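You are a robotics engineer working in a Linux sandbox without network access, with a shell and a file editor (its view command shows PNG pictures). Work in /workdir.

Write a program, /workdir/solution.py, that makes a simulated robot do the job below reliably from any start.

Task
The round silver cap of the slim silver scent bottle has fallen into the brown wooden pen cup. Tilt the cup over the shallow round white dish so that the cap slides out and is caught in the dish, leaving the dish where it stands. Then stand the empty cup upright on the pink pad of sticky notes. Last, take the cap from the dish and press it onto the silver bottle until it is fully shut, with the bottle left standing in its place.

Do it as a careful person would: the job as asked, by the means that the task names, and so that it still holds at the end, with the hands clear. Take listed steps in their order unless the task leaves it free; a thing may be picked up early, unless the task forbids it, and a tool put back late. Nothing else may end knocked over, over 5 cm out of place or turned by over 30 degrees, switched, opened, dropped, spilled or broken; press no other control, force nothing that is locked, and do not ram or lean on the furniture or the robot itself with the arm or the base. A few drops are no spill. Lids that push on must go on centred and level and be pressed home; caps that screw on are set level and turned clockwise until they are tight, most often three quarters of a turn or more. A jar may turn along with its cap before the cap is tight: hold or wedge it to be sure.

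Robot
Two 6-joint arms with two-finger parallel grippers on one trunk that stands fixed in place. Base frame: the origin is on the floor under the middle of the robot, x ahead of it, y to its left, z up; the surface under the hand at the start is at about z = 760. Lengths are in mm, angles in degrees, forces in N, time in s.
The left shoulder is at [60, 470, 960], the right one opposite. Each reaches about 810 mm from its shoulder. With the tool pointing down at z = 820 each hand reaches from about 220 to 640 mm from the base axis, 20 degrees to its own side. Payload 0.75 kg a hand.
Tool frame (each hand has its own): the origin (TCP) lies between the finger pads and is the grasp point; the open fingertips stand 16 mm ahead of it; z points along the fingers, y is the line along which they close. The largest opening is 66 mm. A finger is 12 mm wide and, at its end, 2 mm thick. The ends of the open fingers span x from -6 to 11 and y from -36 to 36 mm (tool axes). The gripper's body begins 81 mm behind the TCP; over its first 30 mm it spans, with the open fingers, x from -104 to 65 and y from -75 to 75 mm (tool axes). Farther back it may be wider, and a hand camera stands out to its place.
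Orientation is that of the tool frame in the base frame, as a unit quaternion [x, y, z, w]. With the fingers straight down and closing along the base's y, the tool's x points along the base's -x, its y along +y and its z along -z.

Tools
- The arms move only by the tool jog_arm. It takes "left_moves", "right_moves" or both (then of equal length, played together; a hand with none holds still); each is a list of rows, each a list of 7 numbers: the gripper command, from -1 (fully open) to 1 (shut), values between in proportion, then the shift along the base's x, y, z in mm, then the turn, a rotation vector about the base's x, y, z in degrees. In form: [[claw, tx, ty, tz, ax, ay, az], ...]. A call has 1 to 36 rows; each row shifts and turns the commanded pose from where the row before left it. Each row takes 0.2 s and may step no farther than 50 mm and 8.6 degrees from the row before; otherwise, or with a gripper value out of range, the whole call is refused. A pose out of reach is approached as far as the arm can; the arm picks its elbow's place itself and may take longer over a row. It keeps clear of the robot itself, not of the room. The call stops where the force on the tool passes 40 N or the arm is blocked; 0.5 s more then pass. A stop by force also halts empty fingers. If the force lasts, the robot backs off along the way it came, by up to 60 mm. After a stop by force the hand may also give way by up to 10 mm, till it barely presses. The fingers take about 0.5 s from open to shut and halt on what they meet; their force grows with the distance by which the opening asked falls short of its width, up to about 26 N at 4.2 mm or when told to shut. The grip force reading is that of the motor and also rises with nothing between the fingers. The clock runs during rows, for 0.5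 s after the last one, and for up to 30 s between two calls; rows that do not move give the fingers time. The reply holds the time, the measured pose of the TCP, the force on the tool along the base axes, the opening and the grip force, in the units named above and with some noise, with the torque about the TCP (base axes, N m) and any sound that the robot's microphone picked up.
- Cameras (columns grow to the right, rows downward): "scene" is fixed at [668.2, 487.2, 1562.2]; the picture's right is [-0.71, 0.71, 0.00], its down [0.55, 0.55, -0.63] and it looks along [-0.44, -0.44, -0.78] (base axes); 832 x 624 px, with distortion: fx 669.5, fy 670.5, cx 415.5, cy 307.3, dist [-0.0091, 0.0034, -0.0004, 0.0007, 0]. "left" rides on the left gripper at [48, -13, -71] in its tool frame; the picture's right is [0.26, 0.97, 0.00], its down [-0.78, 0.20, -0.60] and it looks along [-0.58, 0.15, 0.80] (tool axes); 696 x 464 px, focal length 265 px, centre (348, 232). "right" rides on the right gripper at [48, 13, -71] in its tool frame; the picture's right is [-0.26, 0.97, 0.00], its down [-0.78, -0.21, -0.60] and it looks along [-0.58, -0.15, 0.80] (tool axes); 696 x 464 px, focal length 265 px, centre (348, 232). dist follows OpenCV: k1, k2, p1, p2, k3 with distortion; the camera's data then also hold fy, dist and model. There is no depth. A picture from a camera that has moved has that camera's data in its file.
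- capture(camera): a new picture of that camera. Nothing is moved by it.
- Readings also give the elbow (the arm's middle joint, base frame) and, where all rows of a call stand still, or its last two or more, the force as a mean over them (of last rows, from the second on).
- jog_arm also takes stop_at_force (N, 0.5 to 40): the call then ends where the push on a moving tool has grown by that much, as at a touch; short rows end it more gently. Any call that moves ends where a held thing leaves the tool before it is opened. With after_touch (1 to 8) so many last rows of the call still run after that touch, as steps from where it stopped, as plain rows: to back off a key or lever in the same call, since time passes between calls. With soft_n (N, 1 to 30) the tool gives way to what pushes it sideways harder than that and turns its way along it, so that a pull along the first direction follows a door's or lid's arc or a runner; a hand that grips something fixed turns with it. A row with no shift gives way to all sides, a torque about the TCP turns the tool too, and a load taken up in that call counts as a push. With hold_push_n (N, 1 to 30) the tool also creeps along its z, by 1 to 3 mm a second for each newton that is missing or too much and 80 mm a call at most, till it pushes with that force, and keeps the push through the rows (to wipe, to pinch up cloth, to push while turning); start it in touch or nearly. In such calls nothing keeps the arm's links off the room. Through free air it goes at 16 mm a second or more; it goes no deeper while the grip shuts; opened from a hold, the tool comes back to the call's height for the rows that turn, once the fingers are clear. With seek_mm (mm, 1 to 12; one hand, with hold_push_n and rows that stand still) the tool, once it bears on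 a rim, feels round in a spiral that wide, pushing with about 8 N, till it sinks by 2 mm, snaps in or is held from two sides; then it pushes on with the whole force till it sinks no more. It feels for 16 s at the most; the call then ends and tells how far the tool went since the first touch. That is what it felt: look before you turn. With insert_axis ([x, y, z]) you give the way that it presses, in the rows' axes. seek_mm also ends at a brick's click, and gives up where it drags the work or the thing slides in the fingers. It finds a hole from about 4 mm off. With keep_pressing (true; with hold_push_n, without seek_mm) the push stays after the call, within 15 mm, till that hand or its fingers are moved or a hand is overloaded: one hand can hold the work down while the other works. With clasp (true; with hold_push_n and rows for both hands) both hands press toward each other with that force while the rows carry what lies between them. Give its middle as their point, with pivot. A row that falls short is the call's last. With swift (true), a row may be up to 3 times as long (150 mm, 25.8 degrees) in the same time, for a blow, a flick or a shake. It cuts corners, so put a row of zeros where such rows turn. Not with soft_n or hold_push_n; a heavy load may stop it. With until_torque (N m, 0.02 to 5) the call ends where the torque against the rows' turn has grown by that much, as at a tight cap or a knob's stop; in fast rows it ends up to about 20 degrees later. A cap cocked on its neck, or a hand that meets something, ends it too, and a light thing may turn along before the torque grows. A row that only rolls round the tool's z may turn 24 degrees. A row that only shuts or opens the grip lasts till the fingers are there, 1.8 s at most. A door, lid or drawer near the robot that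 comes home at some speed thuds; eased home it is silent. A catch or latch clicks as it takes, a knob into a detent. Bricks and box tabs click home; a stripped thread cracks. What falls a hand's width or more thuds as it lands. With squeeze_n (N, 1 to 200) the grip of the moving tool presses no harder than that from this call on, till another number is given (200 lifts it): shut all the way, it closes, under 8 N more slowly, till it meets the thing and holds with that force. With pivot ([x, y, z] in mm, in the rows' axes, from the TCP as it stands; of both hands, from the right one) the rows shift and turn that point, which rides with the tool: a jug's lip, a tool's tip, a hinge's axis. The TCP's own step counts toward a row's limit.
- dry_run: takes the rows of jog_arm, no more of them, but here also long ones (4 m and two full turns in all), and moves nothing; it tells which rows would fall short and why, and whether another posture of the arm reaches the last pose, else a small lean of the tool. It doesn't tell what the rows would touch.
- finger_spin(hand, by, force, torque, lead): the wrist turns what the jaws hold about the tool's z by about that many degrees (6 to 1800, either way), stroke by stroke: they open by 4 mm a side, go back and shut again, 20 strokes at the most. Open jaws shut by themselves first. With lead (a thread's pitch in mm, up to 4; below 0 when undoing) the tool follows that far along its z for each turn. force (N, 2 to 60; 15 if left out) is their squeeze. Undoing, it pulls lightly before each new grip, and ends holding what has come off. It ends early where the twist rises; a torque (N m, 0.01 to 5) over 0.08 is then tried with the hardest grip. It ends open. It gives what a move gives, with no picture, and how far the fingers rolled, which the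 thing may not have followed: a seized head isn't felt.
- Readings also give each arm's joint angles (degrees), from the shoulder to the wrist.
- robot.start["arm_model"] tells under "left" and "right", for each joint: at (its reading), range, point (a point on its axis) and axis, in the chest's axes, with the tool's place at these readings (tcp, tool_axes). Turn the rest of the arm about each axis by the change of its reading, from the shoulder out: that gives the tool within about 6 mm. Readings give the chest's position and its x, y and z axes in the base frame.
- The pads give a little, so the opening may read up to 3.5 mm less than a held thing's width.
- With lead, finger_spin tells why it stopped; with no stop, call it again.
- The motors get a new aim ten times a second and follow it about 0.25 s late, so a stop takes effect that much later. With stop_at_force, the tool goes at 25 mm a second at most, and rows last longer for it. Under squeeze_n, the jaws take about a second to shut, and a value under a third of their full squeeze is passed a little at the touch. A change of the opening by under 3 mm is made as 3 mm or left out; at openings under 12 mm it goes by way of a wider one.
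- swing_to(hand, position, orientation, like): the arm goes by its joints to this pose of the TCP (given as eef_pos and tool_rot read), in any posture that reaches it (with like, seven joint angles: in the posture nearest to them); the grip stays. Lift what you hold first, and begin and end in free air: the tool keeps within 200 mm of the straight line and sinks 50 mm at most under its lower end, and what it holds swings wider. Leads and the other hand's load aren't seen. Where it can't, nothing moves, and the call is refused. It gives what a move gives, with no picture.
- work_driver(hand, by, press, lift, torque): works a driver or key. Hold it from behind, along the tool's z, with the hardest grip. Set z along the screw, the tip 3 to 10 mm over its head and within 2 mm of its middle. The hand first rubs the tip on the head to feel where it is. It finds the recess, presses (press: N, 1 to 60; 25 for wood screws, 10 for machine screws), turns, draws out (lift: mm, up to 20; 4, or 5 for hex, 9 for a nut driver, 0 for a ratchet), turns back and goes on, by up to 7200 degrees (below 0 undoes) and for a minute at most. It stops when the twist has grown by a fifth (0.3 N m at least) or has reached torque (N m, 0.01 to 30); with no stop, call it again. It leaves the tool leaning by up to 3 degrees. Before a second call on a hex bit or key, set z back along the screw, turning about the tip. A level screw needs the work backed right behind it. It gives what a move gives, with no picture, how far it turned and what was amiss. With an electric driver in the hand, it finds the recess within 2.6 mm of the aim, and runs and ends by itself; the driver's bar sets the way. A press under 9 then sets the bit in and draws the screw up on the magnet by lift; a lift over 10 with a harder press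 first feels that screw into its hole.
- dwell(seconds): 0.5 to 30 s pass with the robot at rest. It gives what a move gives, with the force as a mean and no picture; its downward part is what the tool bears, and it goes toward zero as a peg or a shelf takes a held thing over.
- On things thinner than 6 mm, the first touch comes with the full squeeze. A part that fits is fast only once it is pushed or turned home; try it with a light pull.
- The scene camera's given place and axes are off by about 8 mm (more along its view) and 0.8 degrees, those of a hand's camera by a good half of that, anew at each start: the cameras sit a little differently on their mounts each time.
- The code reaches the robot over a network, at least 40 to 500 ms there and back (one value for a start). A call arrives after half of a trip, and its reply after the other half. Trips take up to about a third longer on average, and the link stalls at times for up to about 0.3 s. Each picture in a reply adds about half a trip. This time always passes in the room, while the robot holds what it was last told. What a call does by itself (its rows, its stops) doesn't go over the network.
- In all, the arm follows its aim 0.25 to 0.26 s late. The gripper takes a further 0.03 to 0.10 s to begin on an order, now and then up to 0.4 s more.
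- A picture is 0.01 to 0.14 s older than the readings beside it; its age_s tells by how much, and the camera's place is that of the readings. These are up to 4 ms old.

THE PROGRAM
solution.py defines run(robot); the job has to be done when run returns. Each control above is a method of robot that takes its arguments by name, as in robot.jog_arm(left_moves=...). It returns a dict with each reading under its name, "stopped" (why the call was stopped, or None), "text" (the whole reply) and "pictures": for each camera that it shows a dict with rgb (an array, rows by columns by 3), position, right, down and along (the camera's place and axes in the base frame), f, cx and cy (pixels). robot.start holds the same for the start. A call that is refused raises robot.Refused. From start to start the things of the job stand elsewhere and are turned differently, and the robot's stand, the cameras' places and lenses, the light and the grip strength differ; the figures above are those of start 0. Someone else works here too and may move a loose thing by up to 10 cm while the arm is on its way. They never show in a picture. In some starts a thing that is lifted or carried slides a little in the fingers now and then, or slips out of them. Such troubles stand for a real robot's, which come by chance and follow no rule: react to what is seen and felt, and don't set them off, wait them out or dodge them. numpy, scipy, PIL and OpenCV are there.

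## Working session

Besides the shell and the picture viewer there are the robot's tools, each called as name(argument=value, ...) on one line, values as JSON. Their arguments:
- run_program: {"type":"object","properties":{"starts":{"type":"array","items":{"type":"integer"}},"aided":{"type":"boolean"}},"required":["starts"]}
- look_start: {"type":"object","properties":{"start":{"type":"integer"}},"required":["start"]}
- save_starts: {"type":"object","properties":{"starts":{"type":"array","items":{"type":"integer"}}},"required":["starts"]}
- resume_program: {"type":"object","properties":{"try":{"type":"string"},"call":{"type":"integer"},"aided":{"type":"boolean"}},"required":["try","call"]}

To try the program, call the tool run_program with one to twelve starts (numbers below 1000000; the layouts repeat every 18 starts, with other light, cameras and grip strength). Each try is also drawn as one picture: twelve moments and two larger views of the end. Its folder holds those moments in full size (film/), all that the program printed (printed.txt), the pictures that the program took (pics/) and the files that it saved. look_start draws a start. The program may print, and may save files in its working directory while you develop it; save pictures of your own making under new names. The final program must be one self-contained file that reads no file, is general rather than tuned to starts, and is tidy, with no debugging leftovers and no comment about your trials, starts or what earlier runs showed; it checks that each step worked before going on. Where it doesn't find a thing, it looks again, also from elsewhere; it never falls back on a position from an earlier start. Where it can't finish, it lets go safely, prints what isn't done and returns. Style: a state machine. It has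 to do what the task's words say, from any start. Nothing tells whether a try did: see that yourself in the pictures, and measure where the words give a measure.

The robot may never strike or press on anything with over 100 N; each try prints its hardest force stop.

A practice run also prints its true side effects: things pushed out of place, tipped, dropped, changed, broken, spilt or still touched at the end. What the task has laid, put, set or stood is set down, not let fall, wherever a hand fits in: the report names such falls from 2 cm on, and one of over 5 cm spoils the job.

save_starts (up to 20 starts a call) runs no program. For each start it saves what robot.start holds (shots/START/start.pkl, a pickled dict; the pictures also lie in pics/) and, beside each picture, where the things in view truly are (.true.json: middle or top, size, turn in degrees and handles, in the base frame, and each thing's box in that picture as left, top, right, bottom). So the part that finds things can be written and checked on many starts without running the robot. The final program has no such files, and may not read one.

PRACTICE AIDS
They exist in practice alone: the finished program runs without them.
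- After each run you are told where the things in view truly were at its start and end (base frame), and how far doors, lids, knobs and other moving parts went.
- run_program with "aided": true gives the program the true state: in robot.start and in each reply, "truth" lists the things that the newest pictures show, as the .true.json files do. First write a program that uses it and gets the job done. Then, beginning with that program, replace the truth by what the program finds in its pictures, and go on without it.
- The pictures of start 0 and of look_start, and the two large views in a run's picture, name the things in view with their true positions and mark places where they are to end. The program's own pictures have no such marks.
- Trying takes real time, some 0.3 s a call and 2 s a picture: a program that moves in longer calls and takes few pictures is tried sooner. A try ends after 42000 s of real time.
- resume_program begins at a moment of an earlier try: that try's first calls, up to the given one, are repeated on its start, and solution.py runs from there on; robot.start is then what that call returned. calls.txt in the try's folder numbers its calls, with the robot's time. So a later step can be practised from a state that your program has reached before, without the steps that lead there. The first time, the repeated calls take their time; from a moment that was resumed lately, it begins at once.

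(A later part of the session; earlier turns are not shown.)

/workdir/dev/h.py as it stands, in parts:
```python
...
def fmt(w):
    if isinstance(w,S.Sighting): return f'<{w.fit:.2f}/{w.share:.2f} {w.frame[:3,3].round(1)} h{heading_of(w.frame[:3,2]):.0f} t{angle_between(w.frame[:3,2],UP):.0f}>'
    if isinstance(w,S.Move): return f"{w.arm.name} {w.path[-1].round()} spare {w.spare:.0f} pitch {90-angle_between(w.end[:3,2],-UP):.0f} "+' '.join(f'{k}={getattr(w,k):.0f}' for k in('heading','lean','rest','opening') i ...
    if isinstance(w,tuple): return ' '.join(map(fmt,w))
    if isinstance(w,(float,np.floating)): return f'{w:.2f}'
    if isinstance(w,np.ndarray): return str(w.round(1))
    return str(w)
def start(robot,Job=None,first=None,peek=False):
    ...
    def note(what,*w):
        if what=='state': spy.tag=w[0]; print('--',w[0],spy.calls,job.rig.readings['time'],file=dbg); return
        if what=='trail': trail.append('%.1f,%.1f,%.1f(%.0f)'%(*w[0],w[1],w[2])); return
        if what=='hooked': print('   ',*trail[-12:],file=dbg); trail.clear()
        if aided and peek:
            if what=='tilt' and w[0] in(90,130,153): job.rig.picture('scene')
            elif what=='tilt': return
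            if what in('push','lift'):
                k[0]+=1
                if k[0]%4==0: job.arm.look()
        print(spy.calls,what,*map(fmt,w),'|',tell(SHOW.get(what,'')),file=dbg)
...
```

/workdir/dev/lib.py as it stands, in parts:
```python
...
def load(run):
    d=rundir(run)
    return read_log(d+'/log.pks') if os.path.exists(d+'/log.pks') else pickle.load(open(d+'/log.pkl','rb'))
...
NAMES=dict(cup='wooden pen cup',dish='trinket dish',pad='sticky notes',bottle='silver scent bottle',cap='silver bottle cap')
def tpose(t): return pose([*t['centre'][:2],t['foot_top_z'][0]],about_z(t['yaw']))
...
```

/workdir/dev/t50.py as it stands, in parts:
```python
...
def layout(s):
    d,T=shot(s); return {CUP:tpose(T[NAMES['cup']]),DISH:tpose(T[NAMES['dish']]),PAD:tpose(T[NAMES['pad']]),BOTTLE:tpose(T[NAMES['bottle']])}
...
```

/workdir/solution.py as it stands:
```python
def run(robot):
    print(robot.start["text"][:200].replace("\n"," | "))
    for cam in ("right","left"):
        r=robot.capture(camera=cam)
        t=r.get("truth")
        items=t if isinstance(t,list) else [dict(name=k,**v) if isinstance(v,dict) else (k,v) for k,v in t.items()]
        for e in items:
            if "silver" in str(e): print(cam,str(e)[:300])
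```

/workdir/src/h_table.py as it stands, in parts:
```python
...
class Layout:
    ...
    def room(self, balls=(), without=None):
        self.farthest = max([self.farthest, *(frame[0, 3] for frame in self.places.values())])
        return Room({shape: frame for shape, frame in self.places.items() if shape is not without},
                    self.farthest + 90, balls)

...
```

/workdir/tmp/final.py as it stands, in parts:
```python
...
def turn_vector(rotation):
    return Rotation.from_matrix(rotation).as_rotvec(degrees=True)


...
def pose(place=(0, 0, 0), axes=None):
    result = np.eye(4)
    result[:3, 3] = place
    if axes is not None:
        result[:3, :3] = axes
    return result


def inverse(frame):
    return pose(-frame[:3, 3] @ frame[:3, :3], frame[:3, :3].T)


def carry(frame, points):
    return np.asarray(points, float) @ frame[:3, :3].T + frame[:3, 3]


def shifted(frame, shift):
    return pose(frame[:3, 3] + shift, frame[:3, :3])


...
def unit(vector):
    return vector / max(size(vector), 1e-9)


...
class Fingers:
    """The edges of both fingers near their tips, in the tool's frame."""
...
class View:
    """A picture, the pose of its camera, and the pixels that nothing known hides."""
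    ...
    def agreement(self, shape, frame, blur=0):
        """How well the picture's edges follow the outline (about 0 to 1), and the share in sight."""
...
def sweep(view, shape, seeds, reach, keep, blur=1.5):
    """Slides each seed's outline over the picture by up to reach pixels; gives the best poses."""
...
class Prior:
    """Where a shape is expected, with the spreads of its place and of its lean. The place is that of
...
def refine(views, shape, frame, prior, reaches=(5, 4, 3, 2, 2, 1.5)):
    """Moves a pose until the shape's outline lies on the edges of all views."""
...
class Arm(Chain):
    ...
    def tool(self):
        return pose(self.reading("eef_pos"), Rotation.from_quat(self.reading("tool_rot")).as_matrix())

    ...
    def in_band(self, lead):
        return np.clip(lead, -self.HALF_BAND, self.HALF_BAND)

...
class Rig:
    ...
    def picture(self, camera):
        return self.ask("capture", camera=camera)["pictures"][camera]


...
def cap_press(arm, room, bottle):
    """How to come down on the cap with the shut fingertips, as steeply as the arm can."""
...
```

```bash
cd /workdir; python3 - <<'E'
import glob,re
for f in sorted(glob.glob('runs/0[45]*_start*/dbg.txt')):
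    L=open(f).read().splitlines()
    rounds=[];cur=[]
    for l in L:
        if ' push ' in l: cur.append(l)
        elif cur: rounds.append(cur);cur=[]
    plan=[L[i+1] for i,l in enumerate(L) if l.startswith('-- reach_top')]
    for r in rounds:
        print(f.split('/')[1],len(r),r[-1].split('push')[1][:100],'||',plan[-1].split('plan')[-1][:70] if plan else '')
E
```

```text
040_start60 5  [1.6 0.9 0.1] [10.4, 10.3, 16.9] | [  1.   0. 107.] t1 b0 ||  right [44. 25. 88.  0. 63. -0.] spare 49 pitch 86  | 
040_start60 1  [ 1.1  0.7 -0.6] [7.9, 8.5, 17.8] | [  0.   0. 107.] t0 b0 ||  right [44. 25. 88.  0. 63. -0.] spare 49 pitch 86  | 
041_start23 1  [1.3 0.9 6.3] [-7.9, -4.3, 0.7] | [  0.   0. 107.] t0 b0 ||  right [33. 33. 74.  0. 60. -0.] spare 47 pitch 78  | 
041_start25 14  [ 0.8  1.3 -1.3] [7.5, 10.2, 17.3] | [  0.   1. 107.] t1 b1 ||  right [47. 33. 76.  0. 51. -0.] spare 46 pitch 70  | 
041_start25 1  [ 0.3  0.8 -2.6] [9.2, 10.8, 20.0] | [  0.   1. 106.] t4 b1 ||  right [47. 33. 76.  0. 51. -0.] spare 46 pitch 70  | 
041_start41 12  [ 0.   1.3 -2.1] [9.9, 6.4, 18.8] | [  0.   1. 107.] t4 b1 ||  right [33. 31. 77.  0. 59. -0.] spare 47 pitch 78  | 
041_start41 1  [ 1.   1.9 -2.3] [12.2, 8.0, 22.0] | [  0.   1. 107.] t3 b1 ||  right [33. 31. 77.  0. 59. -0.] spare 47 pitch 78  | 
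041_start50 11  [0.2 0.6 0.8] [7.3, 7.5, 22.2] | [  1.   0. 107.] t1 b0 ||  right [45. 28. 84.  0. 56.  0.] spare 47 pitch 78  | 
041_start50 1  [0.3 0.5 0. ] [7.8, 9.0, 23.1] | [  0.   0. 106.] t2 b0 ||  right [45. 28. 84.  0. 56.  0.] spare 47 pitch 78  | 
043_start101 11  [0.9 0.7 0.8] [10.4, 7.0, 13.6] | [  1.   0. 107.] t0 b0 ||  right [35. 21. 94.  0. 61. -0.] spare 49 pitch 86  | 
043_start101 1  [ 0.3  0.1 -0. ] [11.0, 7.3, 12.5] | [  0.  -1. 106.] t1 b0 ||  right [35. 21. 94.  0. 61. -0.] spare 49 pitch 86  | 
043_start13 14  [ 0.2  0.9 -0.1] [9.4, 8.9, 16.8] | [  0.   1. 107.] t3 b0 ||  right [47. 33. 78.  0. 40.  0.] spare 46 pitch 62  | 
043_start13 1  [-0.5  0.7 -0.7] [8.3, 8.1, 17.1] | [ -2.   1. 107.] t3 b0 ||  right [47. 33. 78.  0. 40.  0.] spare 46 pitch 62  | 
043_start14 7  [ 0.9  1.1 -0.8] [8.6, 10.2, 16.2] | [  1.   1. 107.] t1 b0 ||  right [45. 29. 82.  0. 57. -0.] spare 47 pitch 78  | 
043_start14 1  [-0.2  0.2 -1.5] [8.3, 9.2, 15.6] | [  0.   0. 107.] t0 b0 ||  right [45. 29. 82.  0. 57. -0.] spare 47 pitch 78  | 
043_start141 11  [0.2 0.6 1.1] [5.7, 8.1, 21.4] | [  1.   0. 107.] t0 b0 ||  right [48. 27. 84.  0. 56.  0.] spare 47 pitch 78  | 
043_start141 1  [-0.1  0.1 -0. ] [4.7, 6.3, 21.0] | [  0.   0. 107.] t0 b0 ||  right [48. 27. 84.  0. 56.  0.] spare 47 pitch 78  | 
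043_start16 7  [0.8 0.6 3. ] [8.4, 8.2, 19.1] | [  0.   1. 107.] t1 b0 ||  right [43. 27. 83.  0. 65.  0.] spare 49 pitch 86  | 
043_start16 1  [1. 1. 2.] [11.1, 9.9, 21.4] | [  0.   0. 107.] t2 b0 ||  right [43. 27. 83.  0. 65.  0.] spare 49 pitch 86  | 
043_start26 9  [ 0.5  0.8 -0.4] [10.5, 10.2, 16.0] | [  1.   1. 107.] t3 b2 ||  right [47. 31. 80.  0. 49.  0.] spare 46 pitch 70  | 
043_start26 1  [ 0.3  0.3 -1.5] [7.6, 6.5, 15.7] | [  1.   1. 106.] t1 b1 ||  right [47. 31. 80.  0. 49.  0.] spare 46 pitch 70  | 
043_start29 5  [1.7 1.2 0.9] [8.2, 4.4, 15.2] | [  1.   1. 108.] t1 b1 ||  right [34. 22. 93.  0. 61.  0.] spare 49 pitch 86  | 
043_start29 1  [ 1.5  1.2 -0.3] [9.1, 5.3, 16.2] | [  1.   1. 106.] t3 b0 ||  right [34. 22. 93.  0. 61.  0.] spare 49 pitch 86  | 
043_start35 12  [-0.1 -0.7  1. ] [8.9, 7.6, 20.7] | [ -1.  -1. 107.] t3 b0 ||  right [44. 32. 76.  0. 68.  0.] spare 49 pitch 86  | 
043_start35 1  [0.9 0.3 0.4] [7.1, 9.0, 21.2] | [  0.   0. 106.] t1 b0 ||  right [44. 32. 76.  0. 68.  0.] spare 49 pitch 86  | 
044_start15 12  [ 0.7  0.6 -0.6] [5.6, 5.8, 21.8] | [  1.   0. 108.] t0 b0 ||  right [48. 27. 85. -0. 56.  0.] spare 47 pitch 78  | 
044_start15 1  [ 0.8  0.9 -1.4] [5.8, 5.4, 22.6] | [  0.   0. 107.] t1 b1 ||  right [48. 27. 85. -0. 56.  0.] spare 47 pitch 78  | 
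044_start20 5  [0.4 0.9 1.2] [12.1, 10.6, 15.1] | [  0.   0. 107.] t0 b0 ||  right [42. 29. 80.  0. 66. -0.] spare 49 pitch 86  | 
044_start20 1  [0.2 0.1 0.5] [12.4, 10.2, 15.2] | [  0.   0. 106.] t0 b0 ||  right [42. 29. 80.  0. 66. -0.] spare 49 pitch 86  | 
044_start21 6  [ 1.9  1.9 -2.3] [10.0, 6.6, 13.9] | [  2.   1. 108.] t1 b1 ||  right [36. 28. 84.  0. 57.  0.] spare 47 pitch 78  | 
044_start21 1  [ 0.8  1.  -3.2] [10.0, 7.3, 14.1] | [  1.   1. 107.] t1 b1 ||  right [36. 28. 84.  0. 57.  0.] spare 47 pitch 78  | 
044_start33 9  [0.5 0.  0.4] [8.2, 10.6, 20.0] | [  1.   0. 107.] t1 b0 ||  right [48. 32. 76.  0. 68. -0.] spare 49 pitch 86  | 
044_start33 1  [ 1.2  0.2 -0.2] [7.7, 8.8, 21.3] | [  1.   1. 107.] t2 b0 ||  right [48. 32. 76.  0. 68. -0.] spare 49 pitch 86  | 
044_start35 11  [0.9 0.8 0.9] [8.3, 7.6, 20.1] | [  0.   1. 107.] t1 b0 ||  right [45. 28. 83.  0. 57.  0.] spare 47 pitch 78  | 
044_start35 1  [0.4 0.1 0.1] [7.2, 7.2, 21.0] | [  0.   0. 106.] t0 b0 ||  right [45. 28. 83.  0. 57.  0.] spare 47 pitch 78  | 
044_start44 13  [ 0.5  0.8 -0.1] [8.0, 10.2, 21.3] | [  1.   1. 107.] t0 b0 ||  right [48. 30. 81.  0. 49.  0.] spare 46 pitch 70  | 
044_start44 1  [ 0.5  0.7 -1. ] [6.2, 7.3, 21.0] | [  1.   1. 107.] t1 b1 ||  right [48. 30. 81.  0. 49.  0.] spare 46 pitch 70  | 
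044_start53 11  [1.4 0.9 1.1] [7.4, 5.8, 21.0] | [  1.   1. 107.] t3 b0 ||  right [44. 32. 76.  0. 68.  0.] spare 49 pitch 86  | 
044_start53 1  [1.5 0.7 0.5] [7.8, 8.3, 24.4] | [  1.   1. 106.] t3 b0 ||  right [44. 32. 76.  0. 68.  0.] spare 49 pitch 86  | 
045_start20 4  [0.8 0.5 0.5] [11.1, 10.6, 14.2] | [  1.   0. 107.] t1 b0 ||  right [42. 30. 80.  0. 67. -0.] spare 49 pitch 86  | 
045_start20 1  [ 0.9  0.5 -0.2] [10.3, 10.0, 14.2] | [  1.   0. 107.] t1 b0 ||  right [42. 30. 80.  0. 67. -0.] spare 49 pitch 86  | 
045_start41 11  [ 1.4  0.7 -1.6] [12.2, 9.2, 19.9] | [  1.   0. 107.] t1 b0 ||  right [32. 32. 76.  0. 60.  0.] spare 47 pitch 78  | 
045_start41 1  [ 1.1  0.4 -2.5] [11.7, 6.7, 21.7] | [  0.   0. 107.] t1 b0 ||  right [32. 32. 76.  0. 60.  0.] spare 47 pitch 78  | 
045_start44 12  [ 0.1  0.4 -0. ] [9.1, 9.1, 17.2] | [  0.   0. 107.] t3 b1 ||  right [48. 31. 80.  0. 49. -0.] spare 46 pitch 70  | 
045_start44 1  [ 0.  -0.3 -2.2] [6.3, 7.1, 18.5] | [  0.   0. 105.] t0 b0 ||  right [48. 31. 80.  0. 49. -0.] spare 46 pitch 70  | 
045_start53 11  [1.  0.2 0.9] [8.0, 7.6, 21.6] | [  1.   0. 107.] t2 b0 ||  right [44. 31. 77.  0. 68. -0.] spare 49 pitch 86  | 
045_start53 1  [2.1 0.2 0.5] [7.1, 6.6, 24.0] | [  2.   0. 107.] t4 b0 ||  right [44. 31. 77.  0. 68. -0.] spare 49 pitch 86  | 
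046_start200 10  [0.7 0.5 0.9] [7.8, 9.1, 21.1] | [  1.   0. 107.] t1 b0 ||  right [41. 29. 81.  0. 66.  0.] spare 49 pitch 86  | 
046_start200 1  [ 0.7  0.3 -0.1] [8.7, 8.8, 22.9] | [  1.   0. 107.] t1 b0 ||  right [41. 29. 81.  0. 66.  0.] spare 49 pitch 86  | 
046_start201 12  [ 0.2  0.5 -1.1] [12.4, 8.4, 11.7] | [  1.   1. 107.] t1 b0 ||  right [36. 33. 75.  0. 69.  0.] spare 49 pitch 86  | 
046_start201 1  [ 0.8  1.  -2. ] [10.9, 8.0, 12.7] | [  1.   1. 107.] t1 b1 ||  right [36. 33. 75.  0. 69.  0.] spare 49 pitch 86  | 
046_start202 12  [1.2 0.  0.1] [10.3, 6.2, 21.1] | [  1.   1. 108.] t0 b1 ||  right [32. 29. 84.  0. 48.  0.] spare 46 pitch 70  | 
046_start202 1  [ 0.1  1.3 -0.7] [9.6, 5.6, 20.6] | [  0.   1. 107.] t4 b2 ||  right [32. 29. 84.  0. 48.  0.] spare 46 pitch 70  | 
046_start204 9  [ 1.   1.1 -0.1] [10.2, 9.8, 22.1] | [  1.   1. 107.] t1 b0 ||  right [44. 26. 86.  0. 64. -0.] spare 49 pitch 86  | 
046_start204 1  [ 0.7  0.3 -0.9] [9.3, 8.7, 23.7] | [  0.   0. 107.] t0 b0 ||  right [44. 26. 86.  0. 64. -0.] spare 49 pitch 86  | 
046_start205 18  [0.1 1.7 0.1] [4.7, 7.2, 20.2] | [ -1.   1. 107.] t4 b0 ||  right [46. 30. 84.  0. 38.  0.] spare 46 pitch 62  | 
046_start205 1  [ 0.3  2.  -0.3] [6.0, 8.6, 21.7] | [ -1.   1. 107.] t4 b0 ||  right [46. 30. 84.  0. 38.  0.] spare 46 pitch 62  | 
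046_start206 8  [ 0.8  0.8 -0. ] [9.9, 10.9, 14.9] | [  1.   1. 107.] t1 b1 ||  right [48. 30. 81.  0. 49.  0.] spare 46 pitch 70  | 
046_start206 1  [ 0.4  0.4 -1.8] [9.4, 12.0, 16.3] | [  1.   1. 106.] t1 b1 ||  right [48. 30. 81.  0. 49.  0.] spare 46 pitch 70  | 
046_start207 11  [ 1.1  0.4 -1.4] [10.7, 8.5, 21.0] | [  1.   0. 108.] t0 b1 ||  right [38. 30. 80.  0. 58.  0.] spare 47 pitch 78  | 
046_start207 1  [-0.  -0.4 -1.8] [5.8, 3.9, 24.7] | [  2.   1. 107.] t2 b2 ||  right [38. 30. 80.  0. 58.  0.] spare 47 pitch 78  | 
046_start208 18  [ 1.  -0.5 -1.3] [10.7, -10.5, 21.8] | [  1.  -1. 107.] t1 b1 ||  left [43. 36. 77.  0. 31. -0.] spare 46 pitch 54  | 
046_start208 1  [ 0.5 -0.2 -2.3] [10.6, -10.1, 22.3] | [  1.  -1. 107.] t1 b1 ||  left [43. 36. 77.  0. 31. -0.] spare 46 pitch 54  | 
047_start209 7  [1.  0.  0.6] [8.4, 5.3, 17.8] | [  1.   0. 107.] t1 b0 ||  right [33. 21. 95.  0. 61.  0.] spare 49 pitch 86  | 
047_start209 1  [ 0.3 -0.3 -0.3] [6.2, 2.9, 20.1] | [  0.   0. 107.] t0 b0 ||  right [33. 21. 95.  0. 61.  0.] spare 49 pitch 86  | 
047_start210 13  [ 0.7  0.6 -1. ] [6.0, 6.1, 19.4] | [  0.   0. 107.] t0 b0 ||  right [39. 30. 80.  0. 58.  0.] spare 47 pitch 78  | 
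047_start210 1  [ 0.5  0.4 -1.5] [5.5, 6.0, 19.4] | [  0.   0. 107.] t0 b0 ||  right [39. 30. 80.  0. 58.  0.] spare 47 pitch 78  | 
047_start211 6  [2.2 1.  0.3] [11.0, 9.4, 13.1] | [  1.   1. 108.] t1 b1 ||  right [47. 32. 80.  0. 40. -0.] spare 46 pitch 62  | 
047_start211 1  [ 1.8  0.5 -0.7] [11.2, 10.2, 13.7] | [  1.   1. 107.] t1 b1 ||  right [47. 32. 80.  0. 40. -0.] spare 46 pitch 62  | 
047_start212 7  [ 0.1  1.  -0.7] [9.2, 10.2, 15.9] | [  1.   1. 108.] t0 b0 ||  right [43. 29. 82. -0. 57.  0.] spare 47 pitch 78  | 
047_start212 1  [-0.   0.7 -1.8] [6.5, 7.0, 16.2] | [  1.   1. 107.] t1 b0 ||  right [43. 29. 82. -0. 57.  0.] spare 47 pitch 78  | 
047_start213 9  [1.3 0.8 1.3] [10.1, 11.4, 14.2] | [  0.   0. 107.] t1 b0 ||  right [47. 32. 75.  0. 69.  0.] spare 49 pitch 86  | 
047_start213 1  [0.3 0.1 0.4] [9.8, 10.4, 14.9] | [  0.   0. 106.] t0 b0 ||  right [47. 32. 75.  0. 69.  0.] spare 49 pitch 86  | 
047_start214 5  [1.6 2.  0.4] [12.1, 12.3, 16.2] | [  1.   1. 107.] t4 b0 ||  right [42. 29. 81.  0. 66. -0.] spare 49 pitch 86  | 
047_start214 1  [ 0.7  0.9 -0. ] [11.5, 10.6, 16.5] | [  0.   0. 106.] t2 b0 ||  right [42. 29. 81.  0. 66. -0.] spare 49 pitch 86  | 
047_start215 3  [0.6 0.8 0.6] [10.5, 9.5, 12.9] | [  0.   0. 107.] t1 b0 ||  right [45. 32. 76.  0. 68. -0.] spare 49 pitch 86  | 
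047_start215 1  [ 0.5  0.6 -0.2] [8.7, 7.7, 14.3] | [  0.   0. 107.] t0 b0 ||  right [45. 32. 76.  0. 68. -0.] spare 49 pitch 86  | 
047_start216 14  [-0.2 -0.1 -2.1] [6.2, -10.8, 12.3] | [  0.  -1. 107.] t4 b2 ||  left [58. 30. 84. -0. 38.  0.] spare 46 pitch 62  | 
047_start216 1  [-0.6  0.2 -3.2] [3.1, -7.2, 18.7] | [  0.   0. 106.] t4 b2 ||  left [58. 30. 84. -0. 38.  0.] spare 46 pitch 62  | 
047_start217 1  [1.1 0.1 4. ] [3.2, 2.6, 5.3] | [  0.   0. 107.] t0 b0 ||  right [54. 30. 80.  0. 67. -0.] spare 49 pitch 86  | 
048_start203 14  [ 0.3  1.  -0.8] [11.6, 9.0, 19.7] | [  0.   1. 107.] t3 b0 ||  right [33. 32. 77.  0. 59.  0.] spare 47 pitch 78  | 
048_start203 1  [-0.5  1.  -1.6] [11.5, 8.5, 20.8] | [  0.   1. 106.] t3 b0 ||  right [33. 32. 77.  0. 59.  0.] spare 47 pitch 78  | 
050_start301 11  [ 0.2  0.4 -1.3] [10.6, 9.6, 16.9] | [  0.   1. 107.] t2 b0 ||  right [47. 32. 80.  0. 40.  0.] spare 46 pitch 62  | 
050_start301 1  [-0.3  0.3 -3.2] [5.6, 4.2, 17.7] | [ -1.   0. 105.] t2 b1 ||  right [47. 32. 80.  0. 40.  0.] spare 46 pitch 62  | 
050_start304 8  [0.2 1.3 0.6] [13.0, 12.1, 14.6] | [  0.  -1. 107.] t2 b0 ||  right [42. 28. 83.  0. 65.  0.] spare 45 pitch 86  | 
050_start304 1  [ 0.8  1.6 -0. ] [13.7, 12.3, 15.8] | [  0.  -1. 106.] t1 b0 ||  right [42. 28. 83.  0. 65.  0.] spare 45 pitch 86  | 
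051_start304 3  [ 0.5  0.4 -0.3] [8.8, 7.7, 12.1] | [  0.   1. 108.] t0 b0 ||  right [43. 28. 83.  0. 65.  0.] spare 49 pitch 86  | 
051_start304 1  [ 0.9  0.8 -1.3] [9.9, 9.8, 14.1] | [  0.   0. 107.] t1 b0 ||  right [43. 28. 83.  0. 65.  0.] spare 49 pitch 86  | 
052_start301 12  [ 0.6  0.1 -1.6] [8.4, 9.3, 17.7] | [  0.   1. 107.] t3 b1 ||  right [47. 33. 79.  0. 40. -0.] spare 46 pitch 62  | 
052_start301 1  [ 0.5 -0.1 -2.1] [9.4, 8.1, 17.5] | [  0.   1. 107.] t3 b2 ||  right [47. 33. 79.  0. 40. -0.] spare 46 pitch 62  | 
052_start304 5  [ 1.2  0.9 -0.4] [8.7, 6.5, 13.6] | [  1.   1. 108.] t1 b0 ||  right [43. 27. 84.  0. 65. -0.] spare 49 pitch 86  | 
052_start304 1  [ 0.8  0.4 -1.5] [12.6, 10.7, 15.5] | [  0.   0. 107.] t0 b0 ||  right [43. 27. 84.  0. 65. -0.] spare 49 pitch 86  | 
052_start310 5  [ 1.4  1.1 -0.6] [11.7, 9.1, 14.2] | [  1.   2. 107.] t1 b1 ||  right [33. 29. 83.  0. 48.  0.] spare 46 pitch 70  | 
052_start310 1  [ 1.4  0.8 -1. ] [13.1, 9.0, 14.1] | [  2.   1. 107.] t2 b2 ||  right [33. 29. 83.  0. 48.  0.] spare 46 pitch 70  | 
053_start304 8  [ 2.1  1.1 -1.4] [11.3, 10.4, 15.2] | [  1.   1. 107.] t3 b0 ||  right [42. 29. 81.  0. 66. -0.] spare 49 pitch 86  | 
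053_start304 1  [ 1.9  0.7 -2. ] [13.2, 10.8, 16.9] | [  1.   1. 106.] t3 b0 ||  right [42. 29. 81.  0. 66. -0.] spare 49 pitch 86  | 
053_start305 12  [0.1 0.3 1.4] [9.0, 8.5, 20.2] | [ -1.   0. 107.] t3 b0 ||  right [45. 33. 75.  0. 69.  0.] spare 49 pitch 86  | 
053_start305 1  [0.6 0.5 0.8] [10.9, 8.6, 20.8] | [  0.   0. 106.] t1 b0 ||  right [45. 33. 75.  0. 69.  0.] spare 49 pitch 86  | 
053_start306 11  [ 0.9 -0.4  0.8] [10.2, -10.7, 19.1] | [ -1.  -1. 107.] t2 b0 ||  left [59. 33. 76. -0. 51. -0.] spare 46 pitch 70  | 
053_start306 1  [-0.6 -1.  -0.1] [8.1, -10.4, 19.4] | [ -1.  -1. 106.] t5 b0 ||  left [59. 33. 76. -0. 51. -0.] spare 46 pitch 70  | 
054_start312 10  [0.9 0.7 1.1] [10.0, 7.7, 23.7] | [  0.   1. 107.] t1 b0 ||  right [44. 27. 85.  0. 65. -0.] spare 49 pitch 86  | 
054_start312 1  [0.9 0.4 0.2] [9.8, 8.8, 24.9] | [  0.   1. 107.] t1 b0 ||  right [44. 27. 85.  0. 65. -0.] spare 49 pitch 86  | 
054_start313 10  [-0.6  0.8 -1.4] [10.6, 12.6, 14.5] | [ -1.   0. 107.] t4 b0 ||  right [46. 34. 75. -0. 51.  0.] spare 46 pitch 70  | 
054_start313 1  [ 0.4  0.4 -1.7] [12.1, 11.7, 15.3] | [ -1.   0. 106.] t2 b0 ||  right [46. 34. 75. -0. 51.  0.] spare 46 pitch 70  | 
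054_start314 10  [ 0.2 -0.1  1.3] [9.6, 10.7, 19.8] | [  1.   1. 107.] t1 b0 ||  right [47. 31. 80.  0. 49. -0.] spare 46 pitch 70  | 
054_start314 1  [0.4 0.1 0.5] [8.0, 8.9, 18.9] | [  1.   1. 107.] t0 b0 ||  right [47. 31. 80.  0. 49. -0.] spare 46 pitch 70  | 
054_start315 7  [ 1.4  1.4 -1.7] [12.9, 9.0, 15.5] | [  1.   1. 108.] t0 b1 ||  right [38. 29. 81.  0. 57.  0.] spare 47 pitch 78  | 
054_start315 1  [ 0.3  0.4 -3. ] [10.1, 8.4, 15.6] | [  0.   0. 106.] t2 b1 ||  right [38. 29. 81.  0. 57.  0.] spare 47 pitch 78  | 
054_start316 17  [ 0.8 -0.6  0. ] [10.8, -9.0, 21.2] | [  1.  -2. 108.] t1 b1 ||  left [43. 35. 78. -0. 31. -0.] spare 46 pitch 54  | 
054_start316 1  [ 0.4 -0.5 -1. ] [10.8, -8.6, 20.7] | [  1.   0. 107.] t1 b1 ||  left [43. 35. 78. -0. 31. -0.] spare 46 pitch 54  | 
054_start317 6  [0.8 0.3 2.3] [10.0, 4.6, 17.0] | [  0.   1. 107.] t1 b0 ||  right [34. 21. 93.  0. 61. -0.] spare 49 pitch 86  | 
054_start317 1  [ 0.2 -0.3  1.4] [7.4, 3.2, 18.8] | [  0.   0. 107.] t0 b0 ||  right [34. 21. 93.  0. 61. -0.] spare 49 pitch 86  | 
054_start318 10  [ 0.2  0.5 -1.1] [8.6, 7.2, 18.7] | [  1.   1. 108.] t0 b1 ||  right [39. 29. 81.  0. 58. -0.] spare 47 pitch 78  | 
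054_start318 1  [ 0.3  0.3 -1.8] [8.3, 6.8, 20.4] | [  1.   1. 107.] t1 b1 ||  right [39. 29. 81.  0. 58. -0.] spare 47 pitch 78  | 
054_start319 16  [ 1.   0.5 -1.1] [9.5, 8.8, 19.2] | [  0.   1. 107.] t1 b0 ||  right [47. 32. 80.  0. 40. -0.] spare 46 pitch 62  | 
054_start319 1  [-1.   1.5 -2.2] [7.7, 8.7, 19.4] | [ -1.   1. 106.] t5 b0 ||  right [47. 32. 80.  0. 40. -0.] spare 46 pitch 62  | 
054_start320 4  [ 0.7 -0.  -0.3] [1.1, 1.8, 5.9] | [  0.   1. 108.] t0 b0 ||  right [44. 33. 75.  0. 69.  0.] spare 49 pitch 86  | 
054_start320 1  [ 1.5  0.2 -1.4] [10.9, 11.1, 14.4] | [  1.   1. 107.] t0 b0 ||  right [44. 33. 75.  0. 69.  0.] spare 49 pitch 86  | 
054_start321 11  [ 0.3 -0.1  0.8] [7.9, 9.2, 22.6] | [  0.   0. 107.] t1 b0 ||  right [48. 32. 76.  0. 68.  0.] spare 49 pitch 86  | 
054_start321 1  [ 0.3 -0.1 -0.2] [5.4, 5.4, 22.7] | [  0.   0. 107.] t0 b0 ||  right [48. 32. 76.  0. 68.  0.] spare 49 pitch 86  | 
054_start322 6  [ 0.6  1.2 -0.9] [10.3, 10.4, 15.8] | [  0.   1. 107.] t0 b0 ||  right [42. 29. 81.  0. 66.  0.] spare 49 pitch 86  | 
054_start322 1  [ 0.4  1.  -1.9] [9.7, 8.4, 17.4] | [  0.   0. 107.] t0 b0 ||  right [42. 29. 81.  0. 66.  0.] spare 49 pitch 86  | 
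054_start323 11  [ 1.4  0.6 -0.3] [7.9, 7.9, 18.3] | [  1.   0. 107.] t2 b0 ||  right [45. 28. 82.  0. 57. -0.] spare 47 pitch 78  | 
054_start323 1  [ 0.8  0.1 -1.1] [7.4, 6.8, 19.6] | [  1.   0. 106.] t1 b0 ||  right [45. 28. 82.  0. 57. -0.] spare 47 pitch 78  | 
```

```bash
cd /workdir; cat dev/spy.py; sed -n 1,110p src/b_shapes.py; grep -n "class Layout" -A75 src/h_table.py | head -110; grep -n "^def track" -A22 src/*.py
```

```text
"""Wraps the robot so that every call and picture is logged (development only)."""
import pickle,numpy as np,cv2,os
class Spy:
    def __init__(s,robot):
        s._r=robot; s.start=robot.start; s.Refused=robot.Refused; s.truth={}; s.tag=''; s.last=robot.start; s.n=0; s.calls=0; s.f=open('log.pks','wb'); s.g=open('moves.pks','wb'); s.note(robot.start)
        if 'left_eef_pos' in s.start:
            for c,p in s.start.get('pictures',{}).items(): s.dump(c,p,s.start)
    def note(s,r):
        for t in r.get('truth') or []: s.truth[t['name']]=t
    def dump(s,c,p,r):
        q=dict(p); q['rgb']=cv2.imencode('.png',np.asarray(p['rgb']),[cv2.IMWRITE_PNG_COMPRESSION,1])[1]
        pickle.dump(dict(tag=s.tag,cam=c,pic=q,truth=r.get('truth'),call=s.calls,read={k:v for k,v in s.last.items() if k not in('pictures','truth','text')}),s.f); s.f.flush(); s.n+=1
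    def __getattr__(s,name):
        def f(**kw):
            try: r=getattr(s._r,name)(**kw)
            except s.Refused as e:
                print('   [REFUSED',name,e,np.round(kw.get('like',0),1),']'); raise
            s.note(r); s.calls+=1
            if name=='capture': s.dump(kw['camera'],r['pictures'][kw['camera']],r)
            elif 'left_eef_pos' in r:
                s.last=r; pickle.dump(dict(call=s.calls,tag=s.tag,name=name,kw=kw,read={k:v for k,v in r.items() if k not in('pictures','truth','text')}),s.g); s.g.flush()
            snd=[l for l in r['text'].split('\n') if any(w in l.lower() for w in('sound','heard','click','thud','microph'))]
            if snd or r.get('stopped'): print('   [call',s.calls,name,r.get('stopped'),snd,']')
            return r
        return f
def read_log(path):
    out=[]
    with open(path,'rb') as f:
        while True:
            try: l=pickle.load(f)
            except Exception: break
            l['pic']['rgb']=cv2.imdecode(l['pic']['rgb'],1); out.append(l)
    return out
# ---------------------------------------------------------------- shapes
# outline(eye) gives the edges seen from eye, in the thing's frame: points and tangents.

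def line_points(start, end, count):
    along = (np.arange(count) + 0.5) / count
    return start + (end - start) * along[:, None], np.tile(unit(end - start), (count, 1))


def ring_points(radius, height, count, phase=0.0):
    a = phase + (np.arange(count) + 0.5) * 2 * np.pi / count
    return (np.c_[radius * np.cos(a), radius * np.sin(a), np.full(count, height)],
            np.c_[-np.sin(a), np.cos(a), np.zeros(count)])


def joined(parts):
    return tuple(np.vstack([np.zeros((0, 3)), *(part[k] for part in parts)]) for k in (0, 1))


class Shape:
    """profile lists (radius, height) from the foot up; spacing is that of outline points."""

    def __init__(self, profile, spacing):
        self.profile = np.array(profile, float)
        self.spacing = spacing
        self.height = self.profile[-1, 1]
        self.radius = self.profile[:, 0].max()
        self.middle = UP * self.height / 2
        self.hull = np.vstack([ring_points(r, z, 12)[0] for r, z in self.profile])

    def count(self, length):
        return max(1, round(length / self.spacing))

    def wall(self, heights):
        """The radius to keep out of."""
        return np.interp(heights, self.profile[:, 1], self.profile[:, 0])

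    def distance(self, points):
        """Roughly how far points lie outside the solid."""
        heights = points[..., 2]
        side = np.hypot(points[..., 0], points[..., 1]) - self.wall(heights)
        ends = np.maximum(-heights, heights - self.height)
        return np.where((side > 0) & (ends > 0), np.hypot(side, ends), np.maximum(side, ends))


class Prism(Shape):
    """A convex solid whose sides face along x and at equal steps from there."""

    def __init__(self, profile, spacing, sides, rim):
        super().__init__(profile, spacing)
        self.sides, self.rim = sides, rim
        self.corners = np.array([ring_points(r, z, sides)[0] for r, z in self.profile])
        self.hull = self.corners.reshape(-1, 3)

    def outline(self, eye):
        here, after = self.corners, np.roll(self.corners, -1, axis=1)
        normals = np.cross(after[:-1] - here[:-1], here[1:] - here[:-1])
        facing = np.vstack([[eye[2] < 0] * self.sides, ((eye - here[:-1]) * normals).sum(2) > 0,
                            [eye[2] > self.height] * self.sides])
        edges = [(here[k, j], after[k, j]) for k, j in np.argwhere(facing[:-1] != facing[1:])]
        upright = facing[1:-1] != np.roll(facing[1:-1], 1, axis=1)
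        edges += [(here[k, j], here[k + 1, j]) for k, j in np.argwhere(upright)]
        if eye[2] - self.height > 0.15 * size(eye):
            rim = ring_points(self.rim, self.height, self.sides)[0]
            edges += [(rim[j - 1], rim[j]) for j in range(self.sides) if facing[-2, j - 1]]
        return joined([line_points(a, b, self.count(size(b - a))) for a, b in edges])


class Lathe(Shape):
    """A round solid; creases are the places in the profile that show as rings."""

    def __init__(self, profile, spacing, creases, sparse_below=0.0):
        super().__init__(profile, spacing)
        self.creases, self.sparse_below = creases, sparse_below

    def wall(self, heights):
        return self.radius

    def outline(self, eye):
        reach, facing = max(math.hypot(eye[0], eye[1]), 1e-6), math.atan2(eye[1], eye[0])
        parts = []
        for (r0, z0), (r1, z1) in zip(self.profile[:-1], self.profile[1:]):
            cosine = (r0 + (r1 - r0) / (z1 - z0) * (eye[2] - z0)) / reach
            if abs(cosine) < 1:
                thinning = 3 if z1 <= self.sparse_below else 1
                count = self.count(math.hypot(r1 - r0, z1 - z0) / thinning)
                for a in (facing - math.acos(cosine), facing + math.acos(cosine)):
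                    out = np.array([math.cos(a), math.sin(a), 0])
                    parts.append(line_points(out * r0 + UP * z0, out * r1 + UP * z1, count))
        for radius, height in self.profile[self.creases]:
            thinning = 3 if height < self.sparse_below else 1
            parts.append(ring_points(radius, height, self.count(2 * np.pi * radius / thinning), facing))
        points, tangents = joined(parts)
        rays = eye - points
        rays /= np.linalg.norm(rays, axis=1)[:, None]
        steps = points[:, None] + rays[:, None] * np.geomspace(0.6, self.height, 20)[None, :, None]
        wall = np.interp(steps[..., 2], self.profile[:, 1], self.profile[:, 0], left=0, right=0)
        seen = ~(np.hypot(steps[..., 0], steps[..., 1]) < wall - 0.1).any(1)
        return points[seen], tangents[seen]


class Bowl(Shape):
    """An open dish: its rim and, where the rim does not hide it, the edge of its floor."""

    def __init__(self, profile, spacing, floor):
        super().__init__(profile, spacing)
        self.floor = floor

    def surface(self, radii):
        return np.interp(radii, [self.floor[0] + 2, self.radius - 1], [8, self.height + 1])

3:class Layout:
4-    """The places of the things that are not in a hand. The scene camera sees them all with much
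5-    the same error, which is learnt whenever a hand camera measures one of them from close by."""
6-    CUP_LYING = [aim(heading, LYING_LEAN - 90, roll) for heading in range(0, 360, 15) for roll in (0, 30)]
7-
8-    def __init__(self, rig):
9-        self.rig = rig
10-        self.places, self.doubted = {}, set()
11-        self.error, self.farthest = np.zeros(3), 400.0
12-
13-    def __getitem__(self, shape):
14-        if shape not in self.places:
15-            raise Setback(f"the {NAMES[shape]} has not been found")
16-        return self.places[shape]
17-
18-    def room(self, balls=(), without=None):
19-        self.farthest = max([self.farthest, *(frame[0, 3] for frame in self.places.values())])
20-        return Room({shape: frame for shape, frame in self.places.items() if shape is not without},
21-                    self.farthest + 90, balls)
22-
23-    def room_for(self, arm):
24-        other = self.rig.other(arm)
25-        return self.room(other.balls(other.joints))
26-
27-    def correct(self, shift):
28-        self.error += shift
29-        self.places = {each: shifted(place, shift) for each, place in self.places.items()}
30-
31-    def measured(self, shape, frame):
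32-        """Takes in a close measurement of a thing that has not moved."""
33-        self.correct((frame[:3, 3] - self.places[shape][:3, 3]) * [1, 1, 0])
34-
35-    def miss(self, shape):
36-        """Notes that a thing was not seen in its place, and gives the setback to raise."""
37-        self.doubted.add(shape)
38-        return Setback(f"the {NAMES[shape]} is not where it was")
39-
40-    def scene(self):
41-        """A picture of the scene camera with the arms, and what they hold, masked out."""
42-        view = View(self.rig.picture("scene"))
43-        view.camera = shifted(view.camera, self.error)
44-        for arm in self.rig.arms:
45-            for part in arm.parts():
46-                view.hide(part, 8)
47-        return view
48-
49-    def find(self, view, shape, near=None):
50-        """Looks for a thing and notes its place. Gives whether it was found.
51-        A poorer fit will do if it is about where the thing was before."""
52-        sightings = search(view, shape, near)
53-        note("find", NAMES[shape], *sightings[:2])
54-        again = sightings and near is not None and size(sightings[0].frame[:2, 3] - near[:2]) < 50
55-        if sightings and sightings[0].merit > GOOD_FIT[shape] - 0.12 * again:
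56-            self.places[shape] = standing(sightings[0].frame)
57-            return True
58-        if shape is CUP:
59-            sightings = search(view, CUP, near, 29.0, self.CUP_LYING)
60-            if sightings and sightings[0].merit > GOOD_FIT[CUP] - 0.1:
61-                self.places[CUP] = sightings[0].frame
62-                return True
63-        return False
64-
65-    def recheck(self, view):
66-        """Follows things that were moved, and gives them."""
67-        moved = []
68-        for shape, before in list(self.places.items()):
69-            if view.agreement(shape, before)[1] < 0.5:
70-                continue
71-            seen = track(view, shape, before, 5, 0.7)
72-            across_sight = np.cross((seen.frame - before)[:3, 3], unit(before[:3, 3] - view.eye))
73-            if seen.fit > GOOD_FIT[shape] - 0.1 and size(across_sight) < 13:
74-                continue
75-            if self.find(view, shape, before[:3, 3]) and size(self.places[shape][:2, 3] - before[:2, 3]) > 10:
76-                moved.append(shape)
77-        note("moved", [NAMES[shape] for shape in moved])
78-        return moved
src/g_find.py:90:def track(view, shape, guess, place, tilt, pivot=None, kind=Sighting):
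src/g_find.py-91-    """The best sighting near a guess that may be off by about place mm and tilt degrees."""
src/g_find.py-92-    if place > 8:
src/g_find.py-93-        priors = [Prior(shifted(guess, shift), 6, tilt, pivot) for shift in block((-75, 75), (-75, 75), (-15, 15), 15)
src/g_find.py-94-                  if size(shift * [1, 1, 1.3]) <= 2.2 * place]
src/g_find.py-95-        found = [kind(view, shape, refine([view], shape, seed, Prior(seed, 6, tilt, pivot)))
src/g_find.py-96-                 for prior in priors for seed in seeds_near(view, shape, prior, 6, 2 * tilt)]
src/g_find.py-97-        best = max(found, key=lambda each: each.merit - 0.002 * size((each.frame - guess)[:3, 3] * [1, 1, 2]))
src/g_find.py-98-        return max(best, track(view, shape, best.frame, 4, 2, pivot, kind), key=lambda each: each.merit)
src/g_find.py-99-    prior = Prior(guess, place, tilt, pivot)
src/g_find.py-100-    found = [kind(view, shape, refine([view], shape, seed, prior)) for seed in seeds_near(view, shape, prior, place)]
src/g_find.py-101-    return max(found, key=lambda each: each.merit - 0.01 * size(prior.misfit(shape, each.frame)) ** 2)
src/g_find.py-102-
src/g_find.py-103-
src/g_find.py-104-def could_be_held(shape, frame):
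src/g_find.py-105-    """Whether a pose in the tool's frame lies between the fingertips, and clear of the palm and the camera."""
src/g_find.py-106-    points = carry(inverse(frame), [(3, 0, 8), (0, 0, -72), (48, 0, -71)])
src/g_find.py-107-    pinch, palm, camera = shape.distance(points)
src/g_find.py-108-    highest = 80 if frame[2, 2] < 0 else 57
src/g_find.py-109-    return pinch < 4 and points[0, 2] < highest and min(palm, camera) > 0 and abs(carry(frame, UP * 25)[1]) < 7
src/g_find.py-110-
src/g_find.py-111-
src/g_find.py-112-def cup_cover(view, frame):
```

```bash
cd /workdir; cat > dev/rp.py <<'E'
"""Resume at the start of the press of an unaided try (development only)."""
import sys; sys.path.insert(0,'/workdir/dev')
from lib import *
import h
from PIL import Image
def saved(d,name):
    p=json.load(open(f'{d}/pics/{name}.json')); p['rgb']=np.array(Image.open(f'{d}/pics/{name}.png').convert('RGB')); return p
def restore_mount(job,d):
    for arm in job.rig.arms:
        now=View(job.rig.picture(arm.name)); rel=inverse(arm.tool)@now.camera
        name=sorted(os.path.basename(f)[:-4] for f in glob.glob(f'{d}/pics/*_{arm.name}.png'))[1]
        v=View(saved(d,name)); tool=v.camera@inverse(rel); F=Fingers(66)
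        seeds=[shifted(tool,k*unit(tool[:3,3]-v.eye)) for k in range(-9,10,3)]
        best=max([refine([v],F,s,Prior(tool,5,.5)) for s in sweep(v,F,seeds,35,3)],key=lambda f:v.agreement(F,f)[0])
        arm.mount=inverse(best)@tool; print('mount',arm.name,arm.mount[:3,3],turn_vector(arm.mount[:3,:3]),v.agreement(F,best))
def first(job):
    restore_mount(job,SOURCE)
    T=job.rig.robot.truth; job.rig.picture('scene')
    for key,shape in(('cup',CUP),('dish',DISH),('pad',PAD),('bottle',CAPPED)): job.layout.places[shape]=tpose(T[NAMES[key]])
    arm=job.arm=min(job.rig.arms,key=lambda a:a.tool[2,3])
    for a in job.rig.arms: a.claw=1-a.opening/33 if a.opening>5 else 1.0
    arm.lead=arm.in_band(np.array([1,5,-5,0,0,0.]))
    job.layout.places[CAPPED]=pose((*carry(arm.tool,[4.5,0,16])[:2],TABLE))
    job.plan=cap_press(arm,job.layout.room(),job.layout[CAPPED]); print('plan',h.fmt(job.plan),arm.joints)
    job.done|={POURED,STOOD}; job.cap_is_out=True
    return job.press_cap
SOURCE='/workdir/runs/055_start403'
def run(robot): h.start(robot,first=first,peek=True)
E
printf "import sys; sys.path.insert(0,'/workdir/dev')\nfrom rp import run\n" > solution.py; sed -i 's/if k\[0\]%4==0: job.arm.look()/if k[0]%2==0: job.arm.look()/' dev/h.py
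```

```text
(no output)
```

resume_program(try="055_start403", call=191, aided=true)

```text
start 403: the program ran to its end; ended at 437 s after 175 calls; force stops 0; side effects: none; picture: runs/058_start403/film.png
truly, at the start (base frame, mm): wooden pen cup middle [330.0, 295.0, 812.0], turned 45.0 degrees; trinket dish middle [375.0, 143.0, 772.0], turned -117.0 degrees; sticky notes middle [361.0, 501.0, 765.0], turned 121.0 degrees; silver scent bottle middle [456.0, -53.0, 819.0], turned 171.0 degrees; mobile phone middle [525.0, 575.0, 765.0], turned 76.0 degrees; power bank middle [515.0, 675.0, 771.0], turned 108.0 degrees; teaspoon middle [490.0, -220.0, 767.0], turned -78.0 degrees; mug middle [595.0, -180.0, 807.0], turned -80.0 degrees; grey lead plug middle [641.0, 538.0, 763.0], turned 113.0 degrees
truly, at the end (base frame, mm): wooden pen cup middle [358.0, 497.0, 822.0], turned -177.0 degrees; trinket dish middle [375.0, 143.0, 772.0], turned -117.0 degrees; sticky notes middle [361.0, 501.0, 765.0], turned 121.0 degrees; silver scent bottle middle [457.0, -50.0, 819.0], turned 177.0 degrees; sponge middle [540.0, -510.0, 776.0]; mobile phone middle [525.0, 575.0, 765.0], turned 76.0 degrees
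truly, parts that move: kitchen scale tare button slides from 0 (shut) to 2 (open) mm: -0 at the start, -0 to -0 on the way, -0 at the end; dial turns from 0 (shut) to 355 (open) degrees: 0 at the start, 0 to 0 on the way, 0 at the end; kettle lid turns from 0 (shut) to 82 (open) degrees: -0 at the start, -0 to -0 on the way, -0 at the end; kettle switch turns from 0 (shut) to 14 (open) degrees: 0 at the start, 0 to 0 on the way, 0 at the end; iron heat dial turns from 0 (shut) to 270 (open) degrees: 0 at the start, 0 to 0 on the way, 0 at the end
+++
```

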